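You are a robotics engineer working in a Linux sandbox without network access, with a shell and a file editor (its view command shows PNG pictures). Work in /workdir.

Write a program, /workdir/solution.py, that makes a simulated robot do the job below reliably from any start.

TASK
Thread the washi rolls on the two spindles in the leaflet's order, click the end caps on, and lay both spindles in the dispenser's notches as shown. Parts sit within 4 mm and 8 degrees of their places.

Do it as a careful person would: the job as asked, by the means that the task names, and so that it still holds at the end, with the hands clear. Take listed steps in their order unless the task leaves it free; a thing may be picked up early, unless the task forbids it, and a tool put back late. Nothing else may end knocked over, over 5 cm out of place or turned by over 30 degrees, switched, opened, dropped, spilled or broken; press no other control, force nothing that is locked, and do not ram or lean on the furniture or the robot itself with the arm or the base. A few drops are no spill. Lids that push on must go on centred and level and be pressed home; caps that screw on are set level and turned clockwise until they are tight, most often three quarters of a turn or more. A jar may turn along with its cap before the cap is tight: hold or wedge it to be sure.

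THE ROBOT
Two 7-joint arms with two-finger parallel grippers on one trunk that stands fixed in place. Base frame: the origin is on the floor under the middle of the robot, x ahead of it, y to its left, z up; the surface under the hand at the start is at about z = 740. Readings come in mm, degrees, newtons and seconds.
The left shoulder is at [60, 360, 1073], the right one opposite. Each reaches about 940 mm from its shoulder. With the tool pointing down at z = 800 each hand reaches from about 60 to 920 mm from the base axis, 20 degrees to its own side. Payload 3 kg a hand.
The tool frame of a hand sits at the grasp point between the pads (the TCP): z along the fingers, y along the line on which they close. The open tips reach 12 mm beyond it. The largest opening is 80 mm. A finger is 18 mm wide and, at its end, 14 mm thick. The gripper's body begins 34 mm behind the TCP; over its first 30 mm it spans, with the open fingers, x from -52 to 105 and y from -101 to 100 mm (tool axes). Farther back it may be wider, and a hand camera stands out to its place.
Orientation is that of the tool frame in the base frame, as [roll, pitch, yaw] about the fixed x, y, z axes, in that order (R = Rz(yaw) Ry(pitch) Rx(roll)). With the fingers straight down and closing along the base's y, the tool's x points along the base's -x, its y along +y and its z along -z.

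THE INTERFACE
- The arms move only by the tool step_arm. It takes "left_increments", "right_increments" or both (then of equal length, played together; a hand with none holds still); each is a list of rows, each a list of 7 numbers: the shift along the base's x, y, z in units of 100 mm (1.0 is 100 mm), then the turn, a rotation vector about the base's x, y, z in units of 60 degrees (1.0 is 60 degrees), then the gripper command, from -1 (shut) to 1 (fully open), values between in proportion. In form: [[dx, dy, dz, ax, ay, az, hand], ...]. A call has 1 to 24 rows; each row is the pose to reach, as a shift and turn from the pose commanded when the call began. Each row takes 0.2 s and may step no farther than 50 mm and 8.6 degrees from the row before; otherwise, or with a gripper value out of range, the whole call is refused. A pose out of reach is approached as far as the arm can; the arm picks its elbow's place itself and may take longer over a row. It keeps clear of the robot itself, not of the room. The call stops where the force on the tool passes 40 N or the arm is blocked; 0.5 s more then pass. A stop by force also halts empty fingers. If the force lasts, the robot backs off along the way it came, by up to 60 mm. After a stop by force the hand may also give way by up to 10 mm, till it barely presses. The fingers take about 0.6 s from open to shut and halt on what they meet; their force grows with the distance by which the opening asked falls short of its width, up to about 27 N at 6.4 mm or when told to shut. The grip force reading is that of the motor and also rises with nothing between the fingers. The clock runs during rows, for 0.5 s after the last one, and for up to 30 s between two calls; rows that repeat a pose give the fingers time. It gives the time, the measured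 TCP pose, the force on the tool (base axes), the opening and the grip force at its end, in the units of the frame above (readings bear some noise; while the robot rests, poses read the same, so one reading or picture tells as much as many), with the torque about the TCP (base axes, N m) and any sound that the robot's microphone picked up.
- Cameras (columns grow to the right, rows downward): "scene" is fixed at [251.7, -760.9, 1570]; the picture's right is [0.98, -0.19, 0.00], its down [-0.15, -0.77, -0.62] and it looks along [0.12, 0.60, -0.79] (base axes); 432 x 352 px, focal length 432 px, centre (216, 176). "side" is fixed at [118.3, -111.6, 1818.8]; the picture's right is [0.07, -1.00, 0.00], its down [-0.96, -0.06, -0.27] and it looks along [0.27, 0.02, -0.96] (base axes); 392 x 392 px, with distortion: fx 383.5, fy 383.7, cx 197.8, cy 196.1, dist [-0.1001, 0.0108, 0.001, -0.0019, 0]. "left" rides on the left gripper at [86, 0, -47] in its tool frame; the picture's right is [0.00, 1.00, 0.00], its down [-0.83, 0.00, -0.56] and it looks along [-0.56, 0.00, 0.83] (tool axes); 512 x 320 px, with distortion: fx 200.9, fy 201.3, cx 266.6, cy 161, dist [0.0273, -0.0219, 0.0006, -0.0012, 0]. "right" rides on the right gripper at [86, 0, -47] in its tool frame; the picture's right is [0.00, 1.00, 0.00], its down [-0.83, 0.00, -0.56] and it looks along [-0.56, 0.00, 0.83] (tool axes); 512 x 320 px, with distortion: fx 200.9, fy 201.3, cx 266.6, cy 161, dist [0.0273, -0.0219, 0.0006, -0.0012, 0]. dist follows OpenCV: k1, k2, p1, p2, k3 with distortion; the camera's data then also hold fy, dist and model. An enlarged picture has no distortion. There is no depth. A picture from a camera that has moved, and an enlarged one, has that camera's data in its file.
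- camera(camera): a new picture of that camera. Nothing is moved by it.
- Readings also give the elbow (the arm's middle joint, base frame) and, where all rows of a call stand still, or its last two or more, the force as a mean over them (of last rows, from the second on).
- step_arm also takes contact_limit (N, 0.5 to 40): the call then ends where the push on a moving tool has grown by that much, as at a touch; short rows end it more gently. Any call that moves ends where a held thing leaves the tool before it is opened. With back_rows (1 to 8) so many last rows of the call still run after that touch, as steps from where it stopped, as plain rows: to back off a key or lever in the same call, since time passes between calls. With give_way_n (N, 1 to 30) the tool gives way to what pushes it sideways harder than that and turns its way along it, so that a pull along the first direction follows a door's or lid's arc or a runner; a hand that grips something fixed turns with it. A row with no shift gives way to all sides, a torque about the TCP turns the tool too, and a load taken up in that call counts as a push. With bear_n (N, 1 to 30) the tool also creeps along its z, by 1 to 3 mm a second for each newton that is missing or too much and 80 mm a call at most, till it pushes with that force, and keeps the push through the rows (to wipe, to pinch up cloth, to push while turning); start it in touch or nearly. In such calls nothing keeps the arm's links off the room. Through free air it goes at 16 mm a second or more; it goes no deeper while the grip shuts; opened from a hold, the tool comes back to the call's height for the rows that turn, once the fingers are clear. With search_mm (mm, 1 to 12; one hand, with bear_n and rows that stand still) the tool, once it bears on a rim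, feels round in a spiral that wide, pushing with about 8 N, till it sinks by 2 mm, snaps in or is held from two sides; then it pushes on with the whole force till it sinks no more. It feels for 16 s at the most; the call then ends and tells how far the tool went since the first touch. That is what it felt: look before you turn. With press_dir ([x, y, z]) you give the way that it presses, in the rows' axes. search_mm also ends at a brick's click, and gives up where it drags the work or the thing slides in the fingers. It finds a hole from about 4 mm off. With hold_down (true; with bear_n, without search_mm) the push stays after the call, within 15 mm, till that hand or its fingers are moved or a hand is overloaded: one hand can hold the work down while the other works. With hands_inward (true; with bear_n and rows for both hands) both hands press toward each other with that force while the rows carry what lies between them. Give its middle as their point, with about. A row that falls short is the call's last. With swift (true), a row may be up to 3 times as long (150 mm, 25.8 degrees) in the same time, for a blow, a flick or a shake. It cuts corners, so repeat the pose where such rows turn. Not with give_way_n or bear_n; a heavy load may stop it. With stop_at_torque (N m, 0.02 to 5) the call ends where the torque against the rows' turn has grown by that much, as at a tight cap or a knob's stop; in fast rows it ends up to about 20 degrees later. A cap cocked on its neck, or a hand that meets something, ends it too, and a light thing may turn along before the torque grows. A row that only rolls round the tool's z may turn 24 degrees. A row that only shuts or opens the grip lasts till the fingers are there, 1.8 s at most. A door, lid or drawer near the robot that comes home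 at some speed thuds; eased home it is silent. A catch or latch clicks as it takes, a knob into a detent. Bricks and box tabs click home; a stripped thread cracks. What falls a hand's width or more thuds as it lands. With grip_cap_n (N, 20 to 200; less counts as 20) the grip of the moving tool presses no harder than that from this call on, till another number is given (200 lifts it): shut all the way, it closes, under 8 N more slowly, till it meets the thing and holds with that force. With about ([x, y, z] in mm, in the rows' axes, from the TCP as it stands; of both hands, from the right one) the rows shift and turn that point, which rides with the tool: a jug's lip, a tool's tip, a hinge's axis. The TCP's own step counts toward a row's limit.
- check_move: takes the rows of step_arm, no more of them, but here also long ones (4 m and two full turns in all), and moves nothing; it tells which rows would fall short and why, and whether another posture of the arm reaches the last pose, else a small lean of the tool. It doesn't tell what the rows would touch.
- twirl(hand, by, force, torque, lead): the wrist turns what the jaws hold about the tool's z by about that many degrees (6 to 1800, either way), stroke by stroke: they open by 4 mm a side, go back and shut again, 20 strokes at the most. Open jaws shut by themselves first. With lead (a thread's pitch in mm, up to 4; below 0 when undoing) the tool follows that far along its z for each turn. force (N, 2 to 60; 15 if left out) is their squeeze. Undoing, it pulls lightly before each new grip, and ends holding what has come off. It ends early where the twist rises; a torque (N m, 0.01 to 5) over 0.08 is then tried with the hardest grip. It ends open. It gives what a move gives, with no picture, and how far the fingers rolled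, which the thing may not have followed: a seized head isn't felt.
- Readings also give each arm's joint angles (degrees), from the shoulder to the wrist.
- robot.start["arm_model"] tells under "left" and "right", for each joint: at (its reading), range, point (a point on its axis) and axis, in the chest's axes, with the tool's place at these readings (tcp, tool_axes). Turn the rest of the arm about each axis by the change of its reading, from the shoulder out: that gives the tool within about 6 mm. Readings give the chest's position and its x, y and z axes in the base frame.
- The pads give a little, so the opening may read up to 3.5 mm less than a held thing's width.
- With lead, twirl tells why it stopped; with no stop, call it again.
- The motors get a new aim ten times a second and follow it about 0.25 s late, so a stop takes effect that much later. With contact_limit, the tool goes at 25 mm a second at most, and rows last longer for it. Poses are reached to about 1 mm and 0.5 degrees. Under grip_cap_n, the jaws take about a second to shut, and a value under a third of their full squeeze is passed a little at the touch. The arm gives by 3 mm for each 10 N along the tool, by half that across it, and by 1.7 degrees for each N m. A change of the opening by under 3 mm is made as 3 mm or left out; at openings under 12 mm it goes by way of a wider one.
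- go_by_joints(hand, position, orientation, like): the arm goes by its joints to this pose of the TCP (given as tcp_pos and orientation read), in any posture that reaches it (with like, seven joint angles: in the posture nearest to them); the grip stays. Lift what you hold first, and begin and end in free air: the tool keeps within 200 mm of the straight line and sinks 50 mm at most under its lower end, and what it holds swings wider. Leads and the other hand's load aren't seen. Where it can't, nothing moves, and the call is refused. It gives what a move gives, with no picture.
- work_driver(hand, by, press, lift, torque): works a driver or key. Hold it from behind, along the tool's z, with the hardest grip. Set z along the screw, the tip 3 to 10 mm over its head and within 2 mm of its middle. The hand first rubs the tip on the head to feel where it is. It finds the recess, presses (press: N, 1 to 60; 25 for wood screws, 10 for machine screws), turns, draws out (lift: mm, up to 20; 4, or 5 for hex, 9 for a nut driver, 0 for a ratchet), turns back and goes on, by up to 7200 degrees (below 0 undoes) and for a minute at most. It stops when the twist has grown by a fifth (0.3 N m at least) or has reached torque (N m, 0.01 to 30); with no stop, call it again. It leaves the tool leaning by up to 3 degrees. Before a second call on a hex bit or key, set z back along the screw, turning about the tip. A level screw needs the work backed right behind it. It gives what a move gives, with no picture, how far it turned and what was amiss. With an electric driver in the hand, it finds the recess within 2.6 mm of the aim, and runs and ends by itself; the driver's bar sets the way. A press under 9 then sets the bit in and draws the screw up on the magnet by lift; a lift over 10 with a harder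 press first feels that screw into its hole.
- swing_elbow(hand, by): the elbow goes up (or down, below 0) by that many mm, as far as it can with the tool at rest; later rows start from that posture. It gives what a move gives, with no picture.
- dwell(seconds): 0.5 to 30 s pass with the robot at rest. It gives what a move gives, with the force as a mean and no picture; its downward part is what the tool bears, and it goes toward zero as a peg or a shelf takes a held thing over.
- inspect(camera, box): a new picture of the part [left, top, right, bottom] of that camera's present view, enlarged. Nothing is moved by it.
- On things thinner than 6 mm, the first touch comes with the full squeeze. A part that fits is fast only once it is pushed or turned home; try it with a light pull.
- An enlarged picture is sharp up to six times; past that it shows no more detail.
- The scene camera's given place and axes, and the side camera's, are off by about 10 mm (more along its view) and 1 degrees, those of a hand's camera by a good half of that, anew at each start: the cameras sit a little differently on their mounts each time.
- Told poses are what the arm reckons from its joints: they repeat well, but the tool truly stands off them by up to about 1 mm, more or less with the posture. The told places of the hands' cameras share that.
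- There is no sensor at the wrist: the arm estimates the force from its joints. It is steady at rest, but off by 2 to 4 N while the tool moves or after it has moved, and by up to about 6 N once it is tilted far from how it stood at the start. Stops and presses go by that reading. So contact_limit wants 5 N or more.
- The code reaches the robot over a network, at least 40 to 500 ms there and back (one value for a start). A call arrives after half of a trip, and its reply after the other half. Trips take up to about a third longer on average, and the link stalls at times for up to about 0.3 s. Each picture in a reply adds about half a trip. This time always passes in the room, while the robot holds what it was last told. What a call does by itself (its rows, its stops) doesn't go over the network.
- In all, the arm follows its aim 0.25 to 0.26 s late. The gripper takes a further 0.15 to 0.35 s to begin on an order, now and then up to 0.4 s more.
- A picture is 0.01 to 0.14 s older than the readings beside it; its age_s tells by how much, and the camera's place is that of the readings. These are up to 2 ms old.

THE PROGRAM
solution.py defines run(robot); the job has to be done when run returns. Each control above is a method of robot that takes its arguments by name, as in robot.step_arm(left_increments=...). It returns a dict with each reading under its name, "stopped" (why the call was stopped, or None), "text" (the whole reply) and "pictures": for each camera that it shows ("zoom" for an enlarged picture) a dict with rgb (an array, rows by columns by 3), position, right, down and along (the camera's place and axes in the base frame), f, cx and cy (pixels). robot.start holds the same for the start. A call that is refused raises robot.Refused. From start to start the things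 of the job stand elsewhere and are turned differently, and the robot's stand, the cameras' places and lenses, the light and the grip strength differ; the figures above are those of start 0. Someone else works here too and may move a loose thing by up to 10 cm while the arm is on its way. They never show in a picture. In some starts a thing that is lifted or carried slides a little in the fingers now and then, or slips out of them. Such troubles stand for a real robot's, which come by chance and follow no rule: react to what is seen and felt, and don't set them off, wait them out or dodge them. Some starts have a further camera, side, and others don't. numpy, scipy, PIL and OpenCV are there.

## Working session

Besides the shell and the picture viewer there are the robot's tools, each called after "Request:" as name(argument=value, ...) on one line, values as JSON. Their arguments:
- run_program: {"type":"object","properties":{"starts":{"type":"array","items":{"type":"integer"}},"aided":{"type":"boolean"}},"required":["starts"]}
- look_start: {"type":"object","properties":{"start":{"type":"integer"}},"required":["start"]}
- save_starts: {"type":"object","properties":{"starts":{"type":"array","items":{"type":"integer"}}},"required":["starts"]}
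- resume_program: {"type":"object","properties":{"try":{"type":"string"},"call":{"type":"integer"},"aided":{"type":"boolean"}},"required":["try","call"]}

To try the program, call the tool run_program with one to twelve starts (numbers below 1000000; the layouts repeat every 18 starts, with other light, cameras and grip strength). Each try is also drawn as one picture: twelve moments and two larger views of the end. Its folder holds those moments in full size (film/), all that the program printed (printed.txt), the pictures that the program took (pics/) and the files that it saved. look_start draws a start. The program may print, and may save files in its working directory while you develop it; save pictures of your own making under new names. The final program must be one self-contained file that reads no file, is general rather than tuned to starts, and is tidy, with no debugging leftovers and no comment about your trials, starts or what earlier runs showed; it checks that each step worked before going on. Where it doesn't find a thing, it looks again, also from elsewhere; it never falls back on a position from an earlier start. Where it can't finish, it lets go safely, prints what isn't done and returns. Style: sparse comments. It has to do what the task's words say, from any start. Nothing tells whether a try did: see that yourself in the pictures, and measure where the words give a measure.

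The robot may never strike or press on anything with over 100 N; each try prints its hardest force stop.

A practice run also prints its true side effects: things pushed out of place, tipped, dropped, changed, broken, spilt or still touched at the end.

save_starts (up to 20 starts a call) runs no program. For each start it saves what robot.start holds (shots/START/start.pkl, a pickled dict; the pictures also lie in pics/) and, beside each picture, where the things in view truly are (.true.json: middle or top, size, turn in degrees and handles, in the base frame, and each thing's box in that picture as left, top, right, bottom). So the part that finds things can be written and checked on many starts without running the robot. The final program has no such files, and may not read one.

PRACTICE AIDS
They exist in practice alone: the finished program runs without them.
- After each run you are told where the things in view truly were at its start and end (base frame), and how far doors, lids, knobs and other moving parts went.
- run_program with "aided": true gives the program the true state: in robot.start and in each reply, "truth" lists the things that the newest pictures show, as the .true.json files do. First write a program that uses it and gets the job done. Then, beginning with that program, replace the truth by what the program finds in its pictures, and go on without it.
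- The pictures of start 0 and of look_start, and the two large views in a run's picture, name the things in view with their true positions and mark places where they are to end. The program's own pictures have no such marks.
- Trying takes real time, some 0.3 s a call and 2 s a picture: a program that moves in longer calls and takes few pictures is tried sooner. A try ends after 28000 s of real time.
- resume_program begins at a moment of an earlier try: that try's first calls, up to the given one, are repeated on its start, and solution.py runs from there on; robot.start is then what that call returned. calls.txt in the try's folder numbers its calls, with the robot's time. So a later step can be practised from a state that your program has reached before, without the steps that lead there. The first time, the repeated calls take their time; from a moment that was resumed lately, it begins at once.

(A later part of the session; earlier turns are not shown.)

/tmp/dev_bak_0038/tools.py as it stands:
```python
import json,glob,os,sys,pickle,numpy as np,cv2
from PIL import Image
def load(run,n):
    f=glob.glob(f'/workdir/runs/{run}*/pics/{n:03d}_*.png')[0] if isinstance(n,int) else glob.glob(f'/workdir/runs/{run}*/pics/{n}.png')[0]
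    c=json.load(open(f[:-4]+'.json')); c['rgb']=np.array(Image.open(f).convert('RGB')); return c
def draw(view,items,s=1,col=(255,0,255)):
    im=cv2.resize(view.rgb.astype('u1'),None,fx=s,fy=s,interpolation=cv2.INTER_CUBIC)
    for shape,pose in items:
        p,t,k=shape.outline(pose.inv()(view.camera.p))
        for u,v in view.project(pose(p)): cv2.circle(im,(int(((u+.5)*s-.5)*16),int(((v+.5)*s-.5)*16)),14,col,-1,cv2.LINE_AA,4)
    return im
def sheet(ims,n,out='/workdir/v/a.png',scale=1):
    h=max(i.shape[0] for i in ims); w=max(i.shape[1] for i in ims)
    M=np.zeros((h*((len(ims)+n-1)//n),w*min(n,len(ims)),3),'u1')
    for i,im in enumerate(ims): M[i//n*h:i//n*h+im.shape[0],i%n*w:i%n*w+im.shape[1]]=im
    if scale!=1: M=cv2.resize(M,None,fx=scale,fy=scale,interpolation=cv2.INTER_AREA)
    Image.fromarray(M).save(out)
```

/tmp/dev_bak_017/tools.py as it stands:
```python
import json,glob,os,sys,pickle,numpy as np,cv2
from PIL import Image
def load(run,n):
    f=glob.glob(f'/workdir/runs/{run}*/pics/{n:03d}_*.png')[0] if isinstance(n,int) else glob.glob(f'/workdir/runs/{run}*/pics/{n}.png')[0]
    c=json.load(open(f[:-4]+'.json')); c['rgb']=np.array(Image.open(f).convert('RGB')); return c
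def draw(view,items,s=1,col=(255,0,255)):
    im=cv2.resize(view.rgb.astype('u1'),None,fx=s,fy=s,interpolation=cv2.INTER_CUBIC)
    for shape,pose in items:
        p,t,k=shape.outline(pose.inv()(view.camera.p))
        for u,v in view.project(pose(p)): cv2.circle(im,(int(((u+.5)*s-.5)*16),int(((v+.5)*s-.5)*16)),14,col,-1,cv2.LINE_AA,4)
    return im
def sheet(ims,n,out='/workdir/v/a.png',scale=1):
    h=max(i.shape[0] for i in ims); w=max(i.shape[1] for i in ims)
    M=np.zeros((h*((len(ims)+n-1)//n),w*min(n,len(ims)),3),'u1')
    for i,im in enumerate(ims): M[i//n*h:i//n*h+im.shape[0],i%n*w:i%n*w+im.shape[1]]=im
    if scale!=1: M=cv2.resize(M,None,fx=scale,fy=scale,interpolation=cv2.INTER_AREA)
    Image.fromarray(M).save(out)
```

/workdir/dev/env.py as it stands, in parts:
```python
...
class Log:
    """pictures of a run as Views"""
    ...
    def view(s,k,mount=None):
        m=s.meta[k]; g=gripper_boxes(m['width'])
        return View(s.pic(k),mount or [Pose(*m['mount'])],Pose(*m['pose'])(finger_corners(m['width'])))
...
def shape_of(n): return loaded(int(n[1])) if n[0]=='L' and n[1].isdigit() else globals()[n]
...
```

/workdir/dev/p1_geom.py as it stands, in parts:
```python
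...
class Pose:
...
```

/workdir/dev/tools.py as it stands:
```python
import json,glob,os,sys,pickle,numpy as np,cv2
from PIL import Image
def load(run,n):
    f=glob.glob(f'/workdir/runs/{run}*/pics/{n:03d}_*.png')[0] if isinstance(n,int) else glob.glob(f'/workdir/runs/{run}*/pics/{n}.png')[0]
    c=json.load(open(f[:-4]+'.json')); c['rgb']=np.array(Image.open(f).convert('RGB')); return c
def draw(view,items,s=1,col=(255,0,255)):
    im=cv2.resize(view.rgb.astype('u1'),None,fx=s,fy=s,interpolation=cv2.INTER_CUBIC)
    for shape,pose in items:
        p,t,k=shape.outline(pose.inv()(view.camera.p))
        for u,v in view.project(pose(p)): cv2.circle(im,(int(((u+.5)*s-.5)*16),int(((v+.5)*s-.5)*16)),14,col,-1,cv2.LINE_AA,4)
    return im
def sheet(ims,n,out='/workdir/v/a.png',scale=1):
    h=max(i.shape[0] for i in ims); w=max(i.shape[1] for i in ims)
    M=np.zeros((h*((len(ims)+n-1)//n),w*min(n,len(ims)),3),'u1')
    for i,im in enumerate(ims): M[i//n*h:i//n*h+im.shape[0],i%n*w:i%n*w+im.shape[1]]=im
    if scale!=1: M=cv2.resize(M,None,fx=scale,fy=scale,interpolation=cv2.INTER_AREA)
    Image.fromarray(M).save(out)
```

Request:
run_program(starts=[1809,1800,1812,1806,1801,1804,1807,1810])

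```text
start 1809: the program ran to its end; ended at 812 s after 578 calls; force stops 0; side effects: none; picture: runs/019_start1809/film.png
truly, at the start (base frame, mm): washi tape dispenser middle [568.0, -30.0, 790.0], turned -90.0 degrees; wooden spindle middle [536.0, 126.0, 807.0], turned -18.0 degrees; red washi roll middle [677.0, 308.0, 756.0], turned -16.0 degrees; orange washi roll middle [491.0, -254.0, 756.0], turned 89.0 degrees; yellow washi roll middle [599.0, 212.0, 756.0], turned 25.0 degrees; green washi roll middle [396.0, 199.0, 756.0], turned -172.0 degrees; teal washi roll middle [625.0, 88.0, 756.0], turned -118.0 degrees; wooden spindle middle [470.0, -184.0, 807.0], turned -35.0 degrees; blue washi roll middle [685.0, -126.0, 756.0], turned 14.0 degrees; purple washi roll middle [400.0, 68.0, 756.0], turned 132.0 degrees; pink washi roll middle [441.0, -352.0, 756.0], turned 141.0 degrees; brown washi roll middle [602.0, -311.0, 756.0], turned 119.0 degrees; black washi roll middle [418.0, -70.0, 756.0], turned -42.0 degrees; white end cap middle [546.0, 385.0, 754.0], turned -166.0 degrees; white end cap middle [582.0, -455.0, 752.0], turned 175.0 degrees; washi dispenser project board middle [551.0, -30.0, 750.0], turned -90.0 degrees
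truly, at the end (base frame, mm): washi tape dispenser middle [568.0, -30.0, 790.0], turned -90.0 degrees; wooden spindle middle [532.0, -31.0, 795.0], turned 0.0 degrees; red washi roll middle [531.0, 2.0, 794.0], turned -179.0 degrees; orange washi roll middle [532.0, -13.0, 794.0], turned 1.0 degrees; yellow washi roll middle [532.0, -29.0, 794.0], turned 0.0 degrees; green washi roll middle [532.0, -44.0, 794.0], turned -180.0 degrees; teal washi roll middle [532.0, -59.0, 794.0], turned -180.0 degrees; wooden spindle middle [611.0, -30.0, 819.0], turned -180.0 degrees; blue washi roll middle [612.0, 4.0, 818.0], turned -180.0 degrees; purple washi roll middle [612.0, -11.0, 818.0], turned -180.0 degrees; pink washi roll middle [611.0, -27.0, 818.0], turned 0.0 degrees; brown washi roll middle [611.0, -42.0, 818.0], turned 1.0 degrees; black washi roll middle [612.0, -57.0, 818.0], turned -180.0 degrees; white end cap middle [532.0, -72.0, 795.0], turned -180.0 degrees; white end cap middle [612.0, -70.0, 819.0], turned 0.0 degrees; yellow stamped t-shirt middle [640.0, -733.0, 770.0], its own corners (two of the hem, then the upper outer ends) [[605.0, -722.0, 742.0], [614.0, -664.0, 742.0], [596.0, -701.0, 763.0], [674.0, -733.0, 741.0]], the middle of its top edge [673.0, -670.0, 742.0], 21% lying open
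wall 904 cpu 38 pics 231

start 1800: the program ran to its end; ended at 757 s after 576 calls; force stops 0; side effects: none; picture: runs/019_start1800/film.png
truly, at the start (base frame, mm): washi tape dispenser middle [513.0, -87.0, 790.0], turned 77.0 degrees; wooden spindle middle [471.0, 221.0, 807.0], turned -151.0 degrees; red washi roll middle [572.0, 28.0, 756.0], turned -89.0 degrees; orange washi roll middle [597.0, -285.0, 756.0], turned 57.0 degrees; yellow washi roll middle [592.0, 235.0, 756.0], turned -49.0 degrees; green washi roll middle [309.0, 263.0, 756.0], turned 110.0 degrees; teal washi roll middle [544.0, 131.0, 756.0], turned -161.0 degrees; wooden spindle middle [518.0, -402.0, 807.0], turned 41.0 degrees; blue washi roll middle [336.0, -131.0, 756.0], turned -47.0 degrees; purple washi roll middle [327.0, 160.0, 756.0], turned 95.0 degrees; pink washi roll middle [430.0, -441.0, 756.0], turned -153.0 degrees; brown washi roll middle [615.0, -356.0, 754.0], turned 19.0 degrees; black washi roll middle [520.0, -498.0, 756.0], turned 159.0 degrees; white end cap middle [382.0, 262.0, 754.0], turned -34.0 degrees; white end cap middle [316.0, -370.0, 754.0], turned -67.0 degrees; washi dispenser leaflet middle [758.0, -200.0, 873.0], turned -90.0 degrees
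truly, at the end (base frame, mm): washi tape dispenser middle [513.0, -87.0, 790.0], turned 77.0 degrees; wooden spindle middle [549.0, -95.0, 795.0], turned 167.0 degrees; red washi roll middle [541.0, -128.0, 794.0], turned 167.0 degrees; orange washi roll middle [545.0, -113.0, 794.0], turned -13.0 degrees; yellow washi roll middle [548.0, -99.0, 794.0], turned 167.0 degrees; green washi roll middle [552.0, -84.0, 794.0], turned -13.0 degrees; teal washi roll middle [555.0, -69.0, 794.0], turned 167.0 degrees; wooden spindle middle [471.0, -76.0, 819.0], turned -14.0 degrees; blue washi roll middle [463.0, -109.0, 818.0], turned -14.0 degrees; purple washi roll middle [466.0, -94.0, 818.0], turned -14.0 degrees; pink washi roll middle [470.0, -80.0, 818.0], turned 166.0 degrees; brown washi roll middle [474.0, -64.0, 818.0], turned 166.0 degrees; black washi roll middle [477.0, -49.0, 818.0], turned 166.0 degrees; white end cap middle [559.0, -56.0, 795.0], turned 167.0 degrees; white end cap middle [480.0, -37.0, 819.0], turned 166.0 degrees; yellow stamped t-shirt middle [539.0, -783.0, 770.0], its own corners (two of the hem, then the upper outer ends) [[504.0, -772.0, 742.0], [514.0, -714.0, 742.0], [495.0, -751.0, 763.0], [574.0, -783.0, 741.0]], the middle of its top edge [572.0, -720.0, 742.0], 21% lying open
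wall 916 cpu 43 pics 229

start 1812: the program ran to its end; ended at 2053 s after 960 calls; force stops 0; side effects: none; picture: runs/019_start1812/film.png
truly, at the start (base frame, mm): washi tape dispenser middle [509.0, 41.0, 790.0], turned -91.0 degrees; wooden spindle middle [382.0, 355.0, 807.0], turned 97.0 degrees; red washi roll middle [474.0, 252.0, 756.0], turned 40.0 degrees; orange washi roll middle [508.0, -114.0, 756.0], turned -175.0 degrees; yellow washi roll middle [352.0, 287.0, 756.0], turned -68.0 degrees; green washi roll middle [584.0, 434.0, 756.0], turned 159.0 degrees; teal washi roll middle [349.0, 55.0, 756.0], turned 93.0 degrees; wooden spindle middle [488.0, -370.0, 807.0], turned 100.0 degrees; blue washi roll middle [357.0, -299.0, 756.0], turned -174.0 degrees; purple washi roll middle [569.0, 142.0, 756.0], turned -83.0 degrees; pink washi roll middle [368.0, -229.0, 756.0], turned 174.0 degrees; brown washi roll middle [447.0, -249.0, 756.0], turned -85.0 degrees; black washi roll middle [366.0, -148.0, 756.0], turned 124.0 degrees; white end cap middle [444.0, 357.0, 754.0], turned 7.0 degrees; white end cap middle [627.0, -326.0, 754.0], turned -174.0 degrees; washi dispenser leaflet middle [777.0, 134.0, 873.0], turned -91.0 degrees
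truly, at the end (base frame, mm): washi tape dispenser middle [509.0, 41.0, 790.0], turned -91.0 degrees; wooden spindle middle [449.0, 157.0, 807.0], turned 71.0 degrees; red washi roll middle [448.0, 157.0, 773.0], turned 0.0 degrees; orange washi roll middle [479.0, 90.0, 814.0], turned 140.0 degrees; yellow washi roll middle [352.0, 287.0, 756.0], turned -68.0 degrees; green washi roll middle [584.0, 434.0, 756.0], turned 159.0 degrees; teal washi roll middle [349.0, 55.0, 756.0], turned 93.0 degrees; wooden spindle middle [445.0, -73.0, 807.0], turned 141.0 degrees; blue washi roll middle [357.0, -299.0, 756.0], turned -174.0 degrees; purple washi roll middle [569.0, 142.0, 756.0], turned -83.0 degrees; pink washi roll middle [368.0, -229.0, 756.0], turned 174.0 degrees; brown washi roll middle [447.0, -249.0, 756.0], turned -85.0 degrees; black washi roll middle [366.0, -148.0, 756.0], turned 124.0 degrees; white end cap middle [444.0, 357.0, 754.0], turned 7.0 degrees; white end cap middle [627.0, -326.0, 754.0], turned -174.0 degrees; yellow stamped t-shirt middle [590.0, -683.0, 770.0], its own corners (two of the hem, then the upper outer ends) [[555.0, -672.0, 742.0], [564.0, -614.0, 742.0], [546.0, -651.0, 763.0], [624.0, -683.0, 741.0]], the middle of its top edge [623.0, -620.0, 742.0], 21% lying open
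the left hand met something on its way down
something has been moved
not found: orange roll
Stopped: too many tries. Not done: threading the orange roll; threadin
wall 1945 cpu 598 pics 441

start 1806: the program ran to its end; ended at 914 s after 664 calls; force stops 0; side effects: none; picture: runs/019_start1806/film.png
truly, at the start (base frame, mm): washi tape dispenser middle [520.0, 70.0, 790.0], turned -90.0 degrees; wooden spindle middle [358.0, 220.0, 807.0], turned 115.0 degrees; red washi roll middle [470.0, 460.0, 756.0], turned 118.0 degrees; orange washi roll middle [441.0, -327.0, 756.0], turned 76.0 degrees; yellow washi roll middle [345.0, 48.0, 756.0], turned 163.0 degrees; green washi roll middle [625.0, 181.0, 756.0], turned -128.0 degrees; teal washi roll middle [380.0, 139.0, 756.0], turned 102.0 degrees; wooden spindle middle [367.0, -191.0, 807.0], turned 20.0 degrees; blue washi roll middle [646.0, 0.0, 756.0], turned 20.0 degrees; purple washi roll middle [395.0, 348.0, 756.0], turned -133.0 degrees; pink washi roll middle [627.0, -253.0, 756.0], turned -134.0 degrees; brown washi roll middle [600.0, -150.0, 756.0], turned 53.0 degrees; black washi roll middle [577.0, -38.0, 756.0], turned -17.0 degrees; white end cap middle [500.0, 336.0, 754.0], turned -89.0 degrees; white end cap middle [558.0, -249.0, 754.0], turned 83.0 degrees; washi dispenser project board middle [503.0, 70.0, 750.0], turned -90.0 degrees
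truly, at the end (base frame, mm): washi tape dispenser middle [520.0, 70.0, 790.0], turned -90.0 degrees; wooden spindle middle [483.0, 69.0, 795.0], turned -180.0 degrees; red washi roll middle [483.0, 103.0, 794.0], turned -180.0 degrees; orange washi roll middle [483.0, 88.0, 794.0], turned 0.0 degrees; yellow washi roll middle [483.0, 73.0, 794.0], turned 0.0 degrees; green washi roll middle [483.0, 57.0, 794.0], turned -180.0 degrees; teal washi roll middle [483.0, 42.0, 794.0], turned -180.0 degrees; wooden spindle middle [563.0, 69.0, 819.0], turned 0.0 degrees; blue washi roll middle [563.0, 103.0, 818.0], turned 0.0 degrees; purple washi roll middle [563.0, 88.0, 818.0], turned 179.0 degrees; pink washi roll middle [563.0, 73.0, 818.0], turned 0.0 degrees; brown washi roll middle [564.0, 58.0, 818.0], turned 179.0 degrees; black washi roll middle [563.0, 41.0, 818.0], turned 0.0 degrees; white end cap middle [483.0, 29.0, 795.0], turned 1.0 degrees; white end cap middle [563.0, 29.0, 819.0], turned -180.0 degrees; yellow stamped t-shirt middle [589.0, -633.0, 770.0], its own corners (two of the hem, then the upper outer ends) [[554.0, -622.0, 742.0], [564.0, -564.0, 742.0], [545.0, -601.0, 763.0], [624.0, -633.0, 741.0]], the middle of its top edge [622.0, -570.0, 742.0], 21% lying open
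wall 1091 cpu 79 pics 256

start 1801: the program ran to its end; ended at 1093 s after 644 calls; force stops 0; side effects: none; picture: runs/019_start1801/film.png
truly, at the start (base frame, mm): washi tape dispenser middle [623.0, -44.0, 790.0], turned -91.0 degrees; wooden spindle middle [673.0, 267.0, 807.0], turned 108.0 degrees; red washi roll middle [472.0, 234.0, 756.0], turned -81.0 degrees; orange washi roll middle [454.0, -329.0, 756.0], turned 127.0 degrees; yellow washi roll middle [471.0, 125.0, 756.0], turned 72.0 degrees; green washi roll middle [743.0, -7.0, 756.0], turned 72.0 degrees; teal washi roll middle [574.0, 113.0, 756.0], turned 127.0 degrees; wooden spindle middle [579.0, -365.0, 807.0], turned -103.0 degrees; blue washi roll middle [487.0, -118.0, 756.0], turned -6.0 degrees; purple washi roll middle [455.0, 33.0, 756.0], turned 79.0 degrees; pink washi roll middle [710.0, -408.0, 756.0], turned 151.0 degrees; brown washi roll middle [745.0, -334.0, 756.0], turned -89.0 degrees; black washi roll middle [664.0, -184.0, 756.0], turned -104.0 degrees; white end cap middle [572.0, 328.0, 754.0], turned 44.0 degrees; white end cap middle [498.0, -422.0, 754.0], turned -34.0 degrees; washi dispenser project board middle [606.0, -44.0, 750.0], turned -91.0 degrees
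truly, at the end (base frame, mm): washi tape dispenser middle [623.0, -44.0, 790.0], turned -91.0 degrees; wooden spindle middle [586.0, -44.0, 795.0], turned 179.0 degrees; red washi roll middle [586.0, -11.0, 794.0], turned 179.0 degrees; orange washi roll middle [586.0, -27.0, 794.0], turned 179.0 degrees; yellow washi roll middle [586.0, -42.0, 794.0], turned -1.0 degrees; green washi roll middle [586.0, -57.0, 794.0], turned 179.0 degrees; teal washi roll middle [585.0, -72.0, 794.0], turned 179.0 degrees; wooden spindle middle [666.0, -46.0, 819.0], turned -1.0 degrees; blue washi roll middle [667.0, -12.0, 818.0], turned -1.0 degrees; purple washi roll middle [666.0, -27.0, 818.0], turned -1.0 degrees; pink washi roll middle [666.0, -42.0, 818.0], turned 179.0 degrees; brown washi roll middle [666.0, -57.0, 818.0], turned -1.0 degrees; black washi roll middle [665.0, -72.0, 818.0], turned 179.0 degrees; white end cap middle [585.0, -85.0, 795.0], turned -1.0 degrees; white end cap middle [665.0, -86.0, 819.0], turned -1.0 degrees; yellow stamped t-shirt middle [689.0, -733.0, 770.0], its own corners (two of the hem, then the upper outer ends) [[654.0, -722.0, 742.0], [664.0, -664.0, 742.0], [645.0, -701.0, 763.0], [724.0, -733.0, 741.0]], the middle of its top edge [722.0, -670.0, 742.0], 21% lying open
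the spindle can't be made out in the fingers
wall 1114 cpu 42 pics 259

start 1804: the program ran to its end; ended at 1043 s after 767 calls; force stops 0; side effects: none; picture: runs/019_start1804/film.png
truly, at the start (base frame, mm): washi tape dispenser middle [777.0, -67.0, 790.0], turned -180.0 degrees; wooden spindle middle [662.0, 163.0, 807.0], turned 116.0 degrees; red washi roll middle [801.0, 65.0, 756.0], turned 83.0 degrees; orange washi roll middle [547.0, -158.0, 755.0], turned 132.0 degrees; yellow washi roll middle [824.0, 199.0, 756.0], turned 118.0 degrees; green washi roll middle [847.0, 266.0, 756.0], turned 93.0 degrees; teal washi roll middle [780.0, 343.0, 756.0], turned -69.0 degrees; wooden spindle middle [836.0, -182.0, 807.0], turned -176.0 degrees; blue washi roll middle [631.0, -196.0, 756.0], turned 65.0 degrees; purple washi roll middle [566.0, 222.0, 756.0], turned 11.0 degrees; pink washi roll middle [703.0, -382.0, 756.0], turned -56.0 degrees; brown washi roll middle [709.0, -240.0, 756.0], turned 94.0 degrees; black washi roll middle [587.0, -410.0, 756.0], turned -132.0 degrees; white end cap middle [664.0, 349.0, 754.0], turned -28.0 degrees; white end cap middle [857.0, -296.0, 754.0], turned 7.0 degrees; washi dispenser project board middle [705.0, -50.0, 750.0], turned -89.0 degrees
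truly, at the end (base frame, mm): washi tape dispenser middle [777.0, -67.0, 790.0], turned -180.0 degrees; wooden spindle middle [776.0, -29.0, 795.0], turned 91.0 degrees; red washi roll middle [810.0, -29.0, 794.0], turned -89.0 degrees; orange washi roll middle [795.0, -29.0, 794.0], turned 91.0 degrees; yellow washi roll middle [780.0, -30.0, 794.0], turned 91.0 degrees; green washi roll middle [765.0, -29.0, 794.0], turned -89.0 degrees; teal washi roll middle [749.0, -30.0, 794.0], turned -90.0 degrees; wooden spindle middle [778.0, -110.0, 819.0], turned -89.0 degrees; blue washi roll middle [812.0, -110.0, 818.0], turned 91.0 degrees; purple washi roll middle [797.0, -110.0, 818.0], turned 91.0 degrees; pink washi roll middle [782.0, -111.0, 818.0], turned 91.0 degrees; brown washi roll middle [767.0, -111.0, 818.0], turned -89.0 degrees; black washi roll middle [751.0, -111.0, 818.0], turned -89.0 degrees; white end cap middle [736.0, -30.0, 795.0], turned -89.0 degrees; white end cap middle [738.0, -111.0, 819.0], turned 91.0 degrees; yellow stamped t-shirt middle [790.0, -733.0, 770.0], its own corners (two of the hem, then the upper outer ends) [[755.0, -722.0, 742.0], [764.0, -663.0, 742.0], [746.0, -701.0, 763.0], [824.0, -733.0, 741.0]], the middle of its top edge [823.0, -670.0, 742.0], 21% lying open
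wall 1135 cpu 53 pics 297

start 1807: the program ran to its end; ended at 958 s after 664 calls; force stops 0; side effects: none; picture: runs/019_start1807/film.png
truly, at the start (base frame, mm): washi tape dispenser middle [507.0, 100.0, 790.0], turned -89.0 degrees; wooden spindle middle [354.0, 255.0, 807.0], turned -1.0 degrees; red washi roll middle [585.0, 249.0, 756.0], turned 62.0 degrees; orange washi roll middle [347.0, 61.0, 756.0], turned -91.0 degrees; yellow washi roll middle [563.0, 481.0, 756.0], turned 103.0 degrees; green washi roll middle [457.0, 473.0, 756.0], turned 44.0 degrees; teal washi roll middle [345.0, 376.0, 756.0], turned 152.0 degrees; wooden spindle middle [609.0, -258.0, 807.0], turned -44.0 degrees; blue washi roll middle [387.0, -85.0, 756.0], turned -60.0 degrees; purple washi roll middle [528.0, 328.0, 756.0], turned 120.0 degrees; pink washi roll middle [522.0, -284.0, 756.0], turned -32.0 degrees; brown washi roll middle [384.0, -218.0, 756.0], turned -101.0 degrees; black washi roll middle [447.0, -302.0, 756.0], turned 61.0 degrees; white end cap middle [645.0, 431.0, 753.0], turned 98.0 degrees; white end cap middle [646.0, -129.0, 754.0], turned 179.0 degrees; washi dispenser project board middle [490.0, 100.0, 750.0], turned -89.0 degrees
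truly, at the end (base frame, mm): washi tape dispenser middle [506.0, 100.0, 790.0], turned -89.0 degrees; wooden spindle middle [469.0, 99.0, 795.0], turned -180.0 degrees; red washi roll middle [468.0, 133.0, 794.0], turned -180.0 degrees; orange washi roll middle [469.0, 118.0, 794.0], turned -180.0 degrees; yellow washi roll middle [469.0, 101.0, 794.0], turned 0.0 degrees; green washi roll middle [469.0, 86.0, 794.0], turned -180.0 degrees; teal washi roll middle [469.0, 71.0, 794.0], turned 0.0 degrees; wooden spindle middle [549.0, 99.0, 819.0], turned 1.0 degrees; blue washi roll middle [548.0, 133.0, 818.0], turned 1.0 degrees; purple washi roll middle [548.0, 117.0, 818.0], turned 1.0 degrees; pink washi roll middle [548.0, 102.0, 818.0], turned 0.0 degrees; brown washi roll middle [549.0, 86.0, 818.0], turned 1.0 degrees; black washi roll middle [549.0, 71.0, 818.0], turned -179.0 degrees; white end cap middle [469.0, 58.0, 795.0], turned 0.0 degrees; white end cap middle [549.0, 59.0, 819.0], turned -179.0 degrees; yellow stamped t-shirt middle [589.0, -633.0, 770.0], its own corners (two of the hem, then the upper outer ends) [[554.0, -622.0, 742.0], [564.0, -564.0, 742.0], [545.0, -601.0, 763.0], [624.0, -633.0, 741.0]], the middle of its top edge [622.0, -570.0, 742.0], 21% lying open
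wall 1035 cpu 45 pics 267

start 1810: the program ran to its end; ended at 1828 s after 1065 calls; force stops 0; side effects: none; picture: runs/019_start1810/film.png
truly, at the start (base frame, mm): washi tape dispenser middle [461.0, -99.0, 790.0], turned -87.0 degrees; wooden spindle middle [373.0, 164.0, 807.0], turned 156.0 degrees; red washi roll middle [303.0, 62.0, 756.0], turned -158.0 degrees; orange washi roll middle [592.0, -185.0, 756.0], turned -153.0 degrees; yellow washi roll middle [473.0, 127.0, 756.0], turned -68.0 degrees; green washi roll middle [452.0, 263.0, 756.0], turned -163.0 degrees; teal washi roll middle [551.0, 263.0, 756.0], turned -14.0 degrees; wooden spindle middle [371.0, -290.0, 807.0], turned -80.0 degrees; blue washi roll middle [307.0, -329.0, 756.0], turned -44.0 degrees; purple washi roll middle [309.0, 266.0, 756.0], turned -24.0 degrees; pink washi roll middle [502.0, -250.0, 756.0], turned 37.0 degrees; brown washi roll middle [427.0, -493.0, 756.0], turned 107.0 degrees; black washi roll middle [317.0, -161.0, 756.0], turned 172.0 degrees; white end cap middle [580.0, 147.0, 754.0], turned -67.0 degrees; white end cap middle [364.0, -396.0, 754.0], turned 15.0 degrees; washi dispenser leaflet middle [757.0, -47.0, 873.0], turned -95.0 degrees
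truly, at the end (base frame, mm): washi tape dispenser middle [461.0, -99.0, 790.0], turned -87.0 degrees; wooden spindle middle [425.0, -102.0, 795.0], turned -177.0 degrees; red washi roll middle [422.0, -69.0, 794.0], turned -177.0 degrees; orange washi roll middle [423.0, -84.0, 794.0], turned 3.0 degrees; yellow washi roll middle [424.0, -99.0, 794.0], turned 3.0 degrees; green washi roll middle [424.0, -114.0, 794.0], turned -177.0 degrees; teal washi roll middle [426.0, -129.0, 794.0], turned 3.0 degrees; wooden spindle middle [463.0, -114.0, 812.0], turned 11.0 degrees; blue washi roll middle [473.0, -97.0, 785.0], turned 52.0 degrees; purple washi roll middle [469.0, -105.0, 796.0], turned 7.0 degrees; pink washi roll middle [465.0, -112.0, 809.0], turned -170.0 degrees; brown washi roll middle [461.0, -121.0, 821.0], turned -121.0 degrees; black washi roll middle [455.0, -128.0, 832.0], turned -72.0 degrees; white end cap middle [427.0, -142.0, 795.0], turned 3.0 degrees; white end cap middle [451.0, -136.0, 844.0], turned 136.0 degrees; yellow stamped t-shirt middle [539.0, -783.0, 770.0], its own corners (two of the hem, then the upper outer ends) [[504.0, -772.0, 742.0], [514.0, -714.0, 742.0], [495.0, -751.0, 763.0], [574.0, -783.0, 741.0]], the middle of its top edge [572.0, -720.0, 742.0], 21% lying open
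not found: spindle
Stopped: too many tries. Not done: laying the back spindle; checking t
wall 1746 cpu 317 pics 430
```

```bash
cd /workdir/runs; for d in 019*; do echo == $d $(grep -E "^!!" $d/log.txt | cut -c4-44 | grep -v "left the fing" | uniq -c | awk '{$1=$1};1' | tr '\n' '|' | cut -c1-900); done; grep -n "DROP" 019_start1812/log.txt 019_start1810/log.txt
```

```text
== 019_start1800 1 DROP yellow roll 0|1 DROP green roll 0|1 DROP purple roll 0|
== 019_start1801 1 the spindle isn't where it was|1 DROP red roll 0|1 DROP spindle 6|1 the spindle can't be made out in the fing|1 the spindle isn't where it was|1 DROP spindle 6|
== 019_start1804 1 DROP red roll 0|1 the red roll isn't where it was|1 DROP yellow roll 0|1 DROP green roll 0|1 DROP teal roll 0|1 DROP blue roll 0|1 DROP purple roll 0|1 DROP pink roll 0|1 DROP brown roll 0|1 DROP black roll 0|2 DROP cap 0|
== 019_start1806 1 DROP spindle 0|1 DROP orange roll 0|1 DROP yellow roll 0|1 DROP blue roll 0|
== 019_start1807 1 DROP brown roll 0|1 the cap isn't where it was|1 DROP cap 0|2 DROP spindle 6|
== 019_start1809 1 DROP blue roll 0|2 DROP spindle 6|
== 019_start1810 1 the yellow roll isn't where it was|1 DROP brown roll 0|2 DROP spindle 6|9 not found: spindle|1 Stopped: too many tries. Not done: laying|
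== 019_start1812 1 the left hand met something on its way do|1 DROP red roll 0|1 DROP orange roll 0|1 review lost orange roll [551. 114.5 765.|1 something has been moved|3 not found: orange roll|1 review lost orange roll [553.3 114.3 763.|1 something has been moved|4 not found: orange roll|1 Stopped: too many tries. Not done: thread|
019_start1812/log.txt:343:!! DROP red roll 0
019_start1812/log.txt:412:!! DROP orange roll 0
019_start1810/log.txt:456:!! DROP brown roll 0
019_start1810/log.txt:605:!! DROP spindle 6
019_start1810/log.txt:790:!! DROP spindle 6
```

```bash
cd /workdir/runs; c() { sed -n $2p $1/log.txt | grep -v "fit \(recover\|check\)" | cut -c1-215; echo; }; n=$(grep -n "met something" 019_start1812/log.txt | cut -d: -f1); c 019_start1812 $((n-22)),$((n+6)); c 019_start1812 412,700 | grep -v "^   #" | head -40;  sed -n 412,2000p 019_start1812/log.txt | grep "fit recover" | sort -t= -k2 -r | head -5
```

```text
      fit measure_load pic48 SPINDLE [432.4 164.2 885. ] ax[10.2 -5.5 56.1] d[-0.1 -0.7 -0.2] s=0.20
      fit measure_load pic48 SPINDLE [432.1 165.  879.6] ax[ 9.2 -5.4 56.3] d[ 1.3 -1.   0.1] s=0.22
      fit measure_load pic48 SPINDLE [427.4 166.8 887. ] ax[ 9.4 -5.8 56.2] d[-0.2 -0.9 -0.3] s=0.25
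      fit measure_load pic48 SPINDLE [439.9 159.5 882.3] ax[ 8.9 -4.3 56.4] d[ 2.4 -2.6 -0.9] s=0.32
      fit measure_load pic48 SPINDLE [435.8 159.9 890.7] ax[ 8.8 -3.2 56.5] d[ 1.5 -4.  -0.1] s=0.34
      fit measure_load pic48 SPINDLE [464.7 146.4 885.3] ax[-11.3   6.1  55.8] d[ 0.3 -0.2  0.4] s=0.13
      fit measure_load pic48 SPINDLE [459.8 146.3 879.3] ax[-8.8  6.5 56.2] d[-2.9 -1.3  0. ] s=0.20
      fit measure_load pic48 SPINDLE [457.1 150.4 886.6] ax[-9.4  5.3 56.3] d[-2.4  1.  -0.3] s=0.25
      fit measure_load pic48 SPINDLE [468.8 143.9 882.7] ax[-10.3   6.2  56. ] d[-0.5  0.2 -0.2] s=0.17
      fit measure_load pic48 SPINDLE [467.3 145.9 890.3] ax[-11.6   5.7  55.8] d[ 1.1  0.4 -0.2] s=0.18
      fit measure_load pic48 SPINDLE [415.7 174.2 891.4] ax[ 20.9 -11.9  52. ] d[-0.4 -0.2 -0.4] s=0.18
      fit measure_load pic48 SPINDLE [415.5 174.7 886.5] ax[ 19.6 -11.5  52.6] d[ 1.1 -0.7  0.4] s=0.23
      fit measure_load pic48 SPINDLE [411.4 178.1 893.6] ax[ 21.3 -13.   51.6] d[ 0.1  0.9 -0.2] s=0.14
      fit measure_load pic48 SPINDLE [420.8 171.7 890.2] ax[ 21.6 -12.2  51.7] d[-0.2  0.2  0.5] s=0.15
      fit measure_load pic48 SPINDLE [417.6 173.5 896.5] ax[ 20.5 -12.5  52. ] d[-0.2  0.2 -0.9] s=0.22
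      fit measure_load pic48 SPINDLE [482.5 135.9 892.7] ax[-21.9  13.3  51.2] d[ 1.6 -1.1  1.6] s=0.31
      fit measure_load pic48 SPINDLE [477.8 138.9 885.6] ax[-20.6  11.5  52.2] d[-1.4  0.9  0.1] s=0.14
      fit measure_load pic48 SPINDLE [475.9 139.6 893. ] ax[-21.   12.9  51.7] d[-0.1 -0.2 -0.1] s=0.13
      fit measure_load pic48 SPINDLE [484.3 135.8 888.5] ax[-20.4  11.   52.4] d[-1.5  1.6 -0.6] s=0.29
      fit measure_load pic48 SPINDLE [481.9 138.4 895.8] ax[-21.3  10.9  52.1] d[-0.8  2.4 -0.9] s=0.33
      fit measure pic49 SOCKET [448.9 155.9 748.8] ax[-0.1 -0.  57.3] d[-0.1 -0.3 -0.1] s=0.67
   #99 l t138 [450.6, 155.4, 869.5] [180, -18, 150] Fz2.1 w9.9 J[12, 11, 15, 135, -4, 51, 1] stopped in row 14 (left hand): TOUCH 
!! the left hand met something on its way down: stopped in row 14 (left hand): the force on the tool changed by as much as was asked; the commanded pose now lies on the row's line, as far along as the tool got
> set_down left
   #100 l t140 [451.0, 155.8, 979.3] [180, -18, 150] Fz-0.6 w9.9 J[12, -1, 15, 131, 0, 67, -2]  
   #101 l t142 [568.2, 320.5, 979.3] [180, -18, -180] Fz0.4 w9.9 J[0, 9, 3, 117, 0, 70, 4]  
      fit measure_load pic50 SPINDLE [565.7 320.1 879.9] ax[ 1.6 -0.2 57.3] d[-0.4 -0.  -2.8] s=0.51
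      fit measure_load pic50 SPINDLE [568.2 320.2 873.9] ax[-0.8 -0.2 57.3] d[ 4.   0.1 -3.1] s=0.62
   #103 l t148 [567.8, 319.9, 866.4] [180, -18, -180] Fz-0.7 w9.9 J[1, 20, 3, 121, 0, 56, 4]  

!! DROP orange roll 0
!! the orange roll left the fingers
      fit identify pic112 ROLL [472.6  66.  762.6] ax[ 0.1  0.  57.3] d[-0.8 -0.8 -0. ] s=0.16
      fit identify pic112 CAP [475.   63.4 762.7] ax[-0.1  0.  57.3] d[ 1.6 -3.4  0. ] s=0.21
      fallen ROLL views3 mid[476.  113.2 764.3] ax[ 0.8 57.3 -0.2] merit 0.48
      fallen ROLL views4 mid[562.6 112.6 764.4] ax[ 7.5 56.8 -1.6] merit 0.48
      fit identify pic120 ROLL [500.5  58.6 762.7] ax[ 0.1  0.  57.3] d[ 1.8 -0.3  0. ] s=0.19
      fallen ROLL views5 mid[675.  185.8 773.5] ax[51.2 -1.  25.8] merit 0.20
      fit identify pic124 ROLL [510.4  78.6 762.7] ax[-0.   0.  57.3] d[ 0.8 -2.7  0. ] s=0.20
      fit identify pic124 SOCKET [511.2  81.  762.7] ax[-0.3  0.1 57.3] d[ 1.6 -0.2  0.1] s=0.41
      fallen ROLL views6 mid[556.4 114.4 765.7] ax[-0.5 56.6 -9.1] merit 0.36

      fit recover pic132 ROLL [551.  114.5 765.8] ax[ -0.9 -56.8   7.4] d[1.1 1.3 1. ] s=0.51
      fit recover pic132 ROLL [549.4 100.  770.2] ax[ 0.9 56.8 -7.4] d[-0.8  1.7  3.8] s=0.50
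      fit recover pic132 ROLL [550.9 100.2 772.1] ax[ 0.9 56.8 -7.4] d[ 0.9 -5.   6.5] s=0.48
      fit recover pic122 ROLL [679.3 187.1 770.3] ax[-55.    0.6 -16.2] d[-2.4  1.4 -6.6] s=0.40
      fit recover pic122 ROLL [664.7 187.6 766.5] ax[55.  -0.6 16.2] d[-3.5  1.7 -3.6] s=0.40
```

```bash
cd /workdir/runs; c() { sed -n $2p $1/log.txt | grep -v "fit \(recover\|check\)" | cut -c1-215; echo; }; c 019_start1810 785,1100 | grep -v "^   #" | head -30;  sed -n 790,3000p 019_start1810/log.txt | grep "fit recover" | sort -t= -k2 -r | head -8
```

```text
> set_down left
!! DROP spindle 6
!! the spindle left the fingers
      fallen L6 views3 mid[ 436.2 -132.3  808.8] ax[22.4  1.9 52.7] merit 0.04
      fallen L6 views4 mid[422.8 -92.4 783. ] ax[-3.  57.2 -2.2] merit 0.03
      fit identify pic226 ROLL [ 478.9 -131.7  762.3] ax[ 0.1  0.  57.3] d[-1.9 -0.3 -0. ] s=0.13
      fit identify pic226 CAP [ 482.5 -130.1  762.4] ax[-0.1  0.  57.3] d[1.7 1.4 0. ] s=0.14
      fallen L6 views5 mid[ 242.5 -120.2  875.3] ax[-24.9 -17.8 -48.5] merit 0.00
      fallen L6 views6 mid[265.5 256.  852.2] ax[52.4  3.9 22.8] merit 0.01
      fallen L6 views7 mid[590.7 212.7 875.5] ax[-18.2 -35.   41.6] merit 0.03
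      fallen L6 views8 mid[593.7 213.3 878.1] ax[-15.  -37.   41.1] merit 0.03
      fallen L6 views9 mid[590.7 201.2 886.9] ax[-14.2 -29.8  46.9] merit 0.02
      fallen L6 views10 mid[595.9 216.1 861.5] ax[-18.1 -25.8  47.9] merit 0.02
      fallen L6 views11 mid[589.7 206.7 882.2] ax[-17.  -39.4  37.9] merit 0.02
      fit identify pic234 ROLL [ 507.5 -118.8  762.4] ax[ 0.   0.  57.3] d[0.4 0.7 0. ] s=0.09
      fit identify pic234 CAP [ 507.6 -119.7  762.4] ax[-0.1  0.  57.3] d[ 0.5 -0.2  0. ] s=0.16
      fallen L6 views12 mid[593.1 225.2 864.3] ax[-20.2 -36.2  39.5] merit 0.02
      fallen L6 views13 mid[210.4 397.9 799.9] ax[ 48.8  -9.7 -28.4] merit 0.01
      fallen L6 views14 mid[213.1 397.3 790.9] ax[ 32.1  15.9 -44.7] merit 0.02
      fallen L6 views15 mid[218.6 396.5 794. ] ax[ 26.5  16.5 -48.1] merit 0.02
      fallen L6 views16 mid[240.  377.3 790.4] ax[  5.5  37.4 -43.1] merit 0.02
      fit identify pic240 ROLL [457.9 -69.2 762.3] ax[-0.  -0.1 57.3] d[ 0.2 -1.1 -0. ] s=0.16
      fit identify pic240 CAP [459.1 -66.  762.5] ax[-0.   0.1 57.3] d[1.5 2.2 0.1] s=0.17
      fallen L6 views17 mid[219.  397.3 794.5] ax[ 25.9  15.9 -48.6] merit 0.02
      fallen L6 views18 mid[209.1 427.2 790.7] ax[ 36.9 -13.  -41.8] merit 0.02
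!! not found: spindle
      fallen L6 views3 mid[ 434.5 -132.8  807.5] ax[24.  0. 52.] merit 0.05
      fallen L6 views4 mid[620.2  42.6 886.8] ax[-56.9   0.8  -7.1] merit 0.02
      fit identify pic249 ROLL [ 471.9 -137.2  762.4] ax[-0.1 -0.1 57.3] d[-1.6  0.7  0. ] s=0.19
      fit identify pic249 CAP [ 472.1 -134.9  762.4] ax[-0.   0.1 57.3] d[-1.5  3.   0. ] s=0.23
```

```bash
cd /workdir/runs; grep -n "pic4[5-8]" 019_start1812/log.txt | head -12 | cut -c1-200; sed -n '/> stand spindle/,/pic48/p' 019_start1812/log.txt | head -40 | grep "#\|<" | cut -c1-200; cd ../dev; cat > t_tmp.py <<'E'
from env import *
ims=[]
for run,ks in (('019_start1812',[47,48,111,113]),('019_start1810',[223,226])):
    L=Log(run)
    for k in ks:
        fits=sorted(L.meta[k]['fits'],key=lambda f:-f[3])[:1] if k<100 else []
        im=draw(L.view(k),[(shape_of(f[0]),Pose(f[1],f[2])) for f in fits],1.2); cv2.putText(im,f"{run[-4:]} {k} {L.meta[k]['tag']}",(4,14),0,.5,(255,255,0),1); ims.append(im)
sheet(ims,3)
E
python3 t_tmp.py
```

```text
173:      fit measure pic46 SPINDLE [382.1 354.2 748.5] ax[-0.  -0.1 57.3] d[ 0.3 -0.1 -0.4] s=0.85
175:      fit measure pic47 SPINDLE [382.1 354.1 748.5] ax[-0.  -0.1 57.3] d[-0.1 -0.2 -0.1] s=0.82
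181:      fit measure_load pic48 SPINDLE [448.2 155.9 883.7] ax[-0.8 -0.  57.3] d[-0.2  0.2  0.5] s=0.42
182:      fit measure_load pic48 SPINDLE [444.3 157.4 875.1] ax[ 1.7 -1.  57.3] d[-2.4  0.6 -2.4] s=0.46
183:      fit measure_load pic48 SPINDLE [443.2 159.2 884. ] ax[ 0.4 -0.4 57.3] d[-0.4  0.7 -1.2] s=0.33
184:      fit measure_load pic48 SPINDLE [448.8 154.2 881. ] ax[ 2.3 -0.7 57.3] d[-4.6  1.2 -0.1] s=0.30
185:      fit measure_load pic48 SPINDLE [447.3 156.3 889.2] ax[ 0.9 -0.8 57.3] d[-2.9  1.6  0.4] s=0.39
186:      fit measure_load pic48 SPINDLE [432.4 164.2 885. ] ax[10.2 -5.5 56.1] d[-0.1 -0.7 -0.2] s=0.20
187:      fit measure_load pic48 SPINDLE [432.1 165.  879.6] ax[ 9.2 -5.4 56.3] d[ 1.3 -1.   0.1] s=0.22
188:      fit measure_load pic48 SPINDLE [427.4 166.8 887. ] ax[ 9.4 -5.8 56.2] d[-0.2 -0.9 -0.3] s=0.25
189:      fit measure_load pic48 SPINDLE [439.9 159.5 882.3] ax[ 8.9 -4.3 56.4] d[ 2.4 -2.6 -0.9] s=0.32
190:      fit measure_load pic48 SPINDLE [435.8 159.9 890.7] ax[ 8.8 -3.2 56.5] d[ 1.5 -4.  -0.1] s=0.34
  < move spindle cost 4.8 left side -180 pitch 20 cpu0.8
   #85 r t114 [610.7, -425.4, 1060.7] [-180, 0, -180] Fz0.3 w79.9 J[4, 1, -10, 117, 0, 60, -7]  
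   #86g r t115 [610.5, -425.9, 1060.5] [-180, 0, -180] Fz0.4 w79.9 J[4, 1, -10, 117, 0, 60, -7]  
   #87 l t118 [383.5, 354.1, 897.5] [-180, -20, -180] Fz1.0 w42.2 J[-1, -9, 2, 155, 0, 53, 0]  
   #90 l t122 [383.4, 354.1, 859.2] [180, -20, -180] Fz4.3 w42.2 J[-1, -2, 2, 156, 0, 46, 0]  
   #92 l t124 [383.4, 354.2, 837.4] [-180, -20, -180] Fz2.8 w42.2 J[-1, 1, 2, 156, 0, 42, 0]  
   #93 l t125 [383.3, 354.3, 836.9] [-180, -20, -180] Fz2.4 w26.9 J[-1, 1, 2, 156, 0, 42, 0]  
   #94 l t127 [383.4, 354.2, 857.1] [-180, -20, -180] Fz2.9 w20.1 J[-1, -2, 2, 156, 0, 45, 0]  
   #95 l t128 [382.7, 354.1, 971.1] [-180, -20, -180] Fz0.0 w9.9 J[-1, -19, 2, 152, 1, 66, 0]  
   #96 l t131 [449.1, 155.3, 971.6] [180, -20, 150] Fz1.1 w9.9 J[12, 0, 15, 131, -1, 68, -1]  
  < move spindle cost 0.2 left side -180 pitch -0 cpu0.0
   #109 l t156 [566.6, 319.6, 895.3] [-180, 0, -180] Fz1.1 w41.8 J[1, 9, 3, 135, -1, 34, 5]  
   #112 l t160 [566.1, 318.5, 861.2] [180, 0, -180] Fz1.8 w41.8 J[1, 13, 2, 136, -2, 29, 6]  
   #114 l t162 [566.7, 319.0, 838.3] [180, 0, -180] Fz2.5 w41.8 J[1, 17, 2, 136, -2, 26, 6]  
   #115 l t164 [566.8, 319.2, 838.3] [-180, 0, -180] Fz2.0 w26.9 J[1, 17, 3, 135, -1, 26, 6]  
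   #116 l t165 [566.6, 319.2, 857.7] [-180, 0, -180] Fz1.6 w26.9 J[1, 14, 3, 136, -1, 29, 5]  
   #117 l t167 [566.9, 318.8, 972.1] [-180, 0, -180] Fz0.7 w26.9 J[1, 0, 3, 133, 0, 45, 4]  
   #118 l t169 [448.7, 155.9, 972.5] [-180, 0, 150] Fz0.4 w26.9 J[13, -10, 14, 146, 4, 44, -5]  
   #121 l t175 [449.0, 156.3, 855.6] [-180, 0, 150] Fz1.6 w26.9 J[13, 6, 13, 149, -3, 24, 0]  
   #124 l t178 [449.0, 156.3, 855.7] [-180, 0, 150] Fz1.6 w26.9 J[13, 6, 13, 149, -3, 24, 0]  
   #125 l t180 [449.2, 157.1, 840.7] [-180, 0, 150] Fz2.7 w26.9 J[13, 9, 13, 149, -5, 22, 1] stopped in row 5 (left hand): TOUCH 
   #127 l t182 [449.2, 157.1, 840.7] [-180, 0, 150] Fz2.2 w37.7 J[13, 9, 13, 149, -5, 22, 1]  
   #128 l t183 [448.9, 156.4, 860.7] [-180, 0, 150] Fz1.1 w37.7 J[12, 5, 14, 149, -2, 25, 0]  
   #129 l t184 [448.6, 156.9, 894.5] [-180, 0, 150] Fz0.2 w37.7 J[12, 0, 14, 149, 0, 30, -2]  
```

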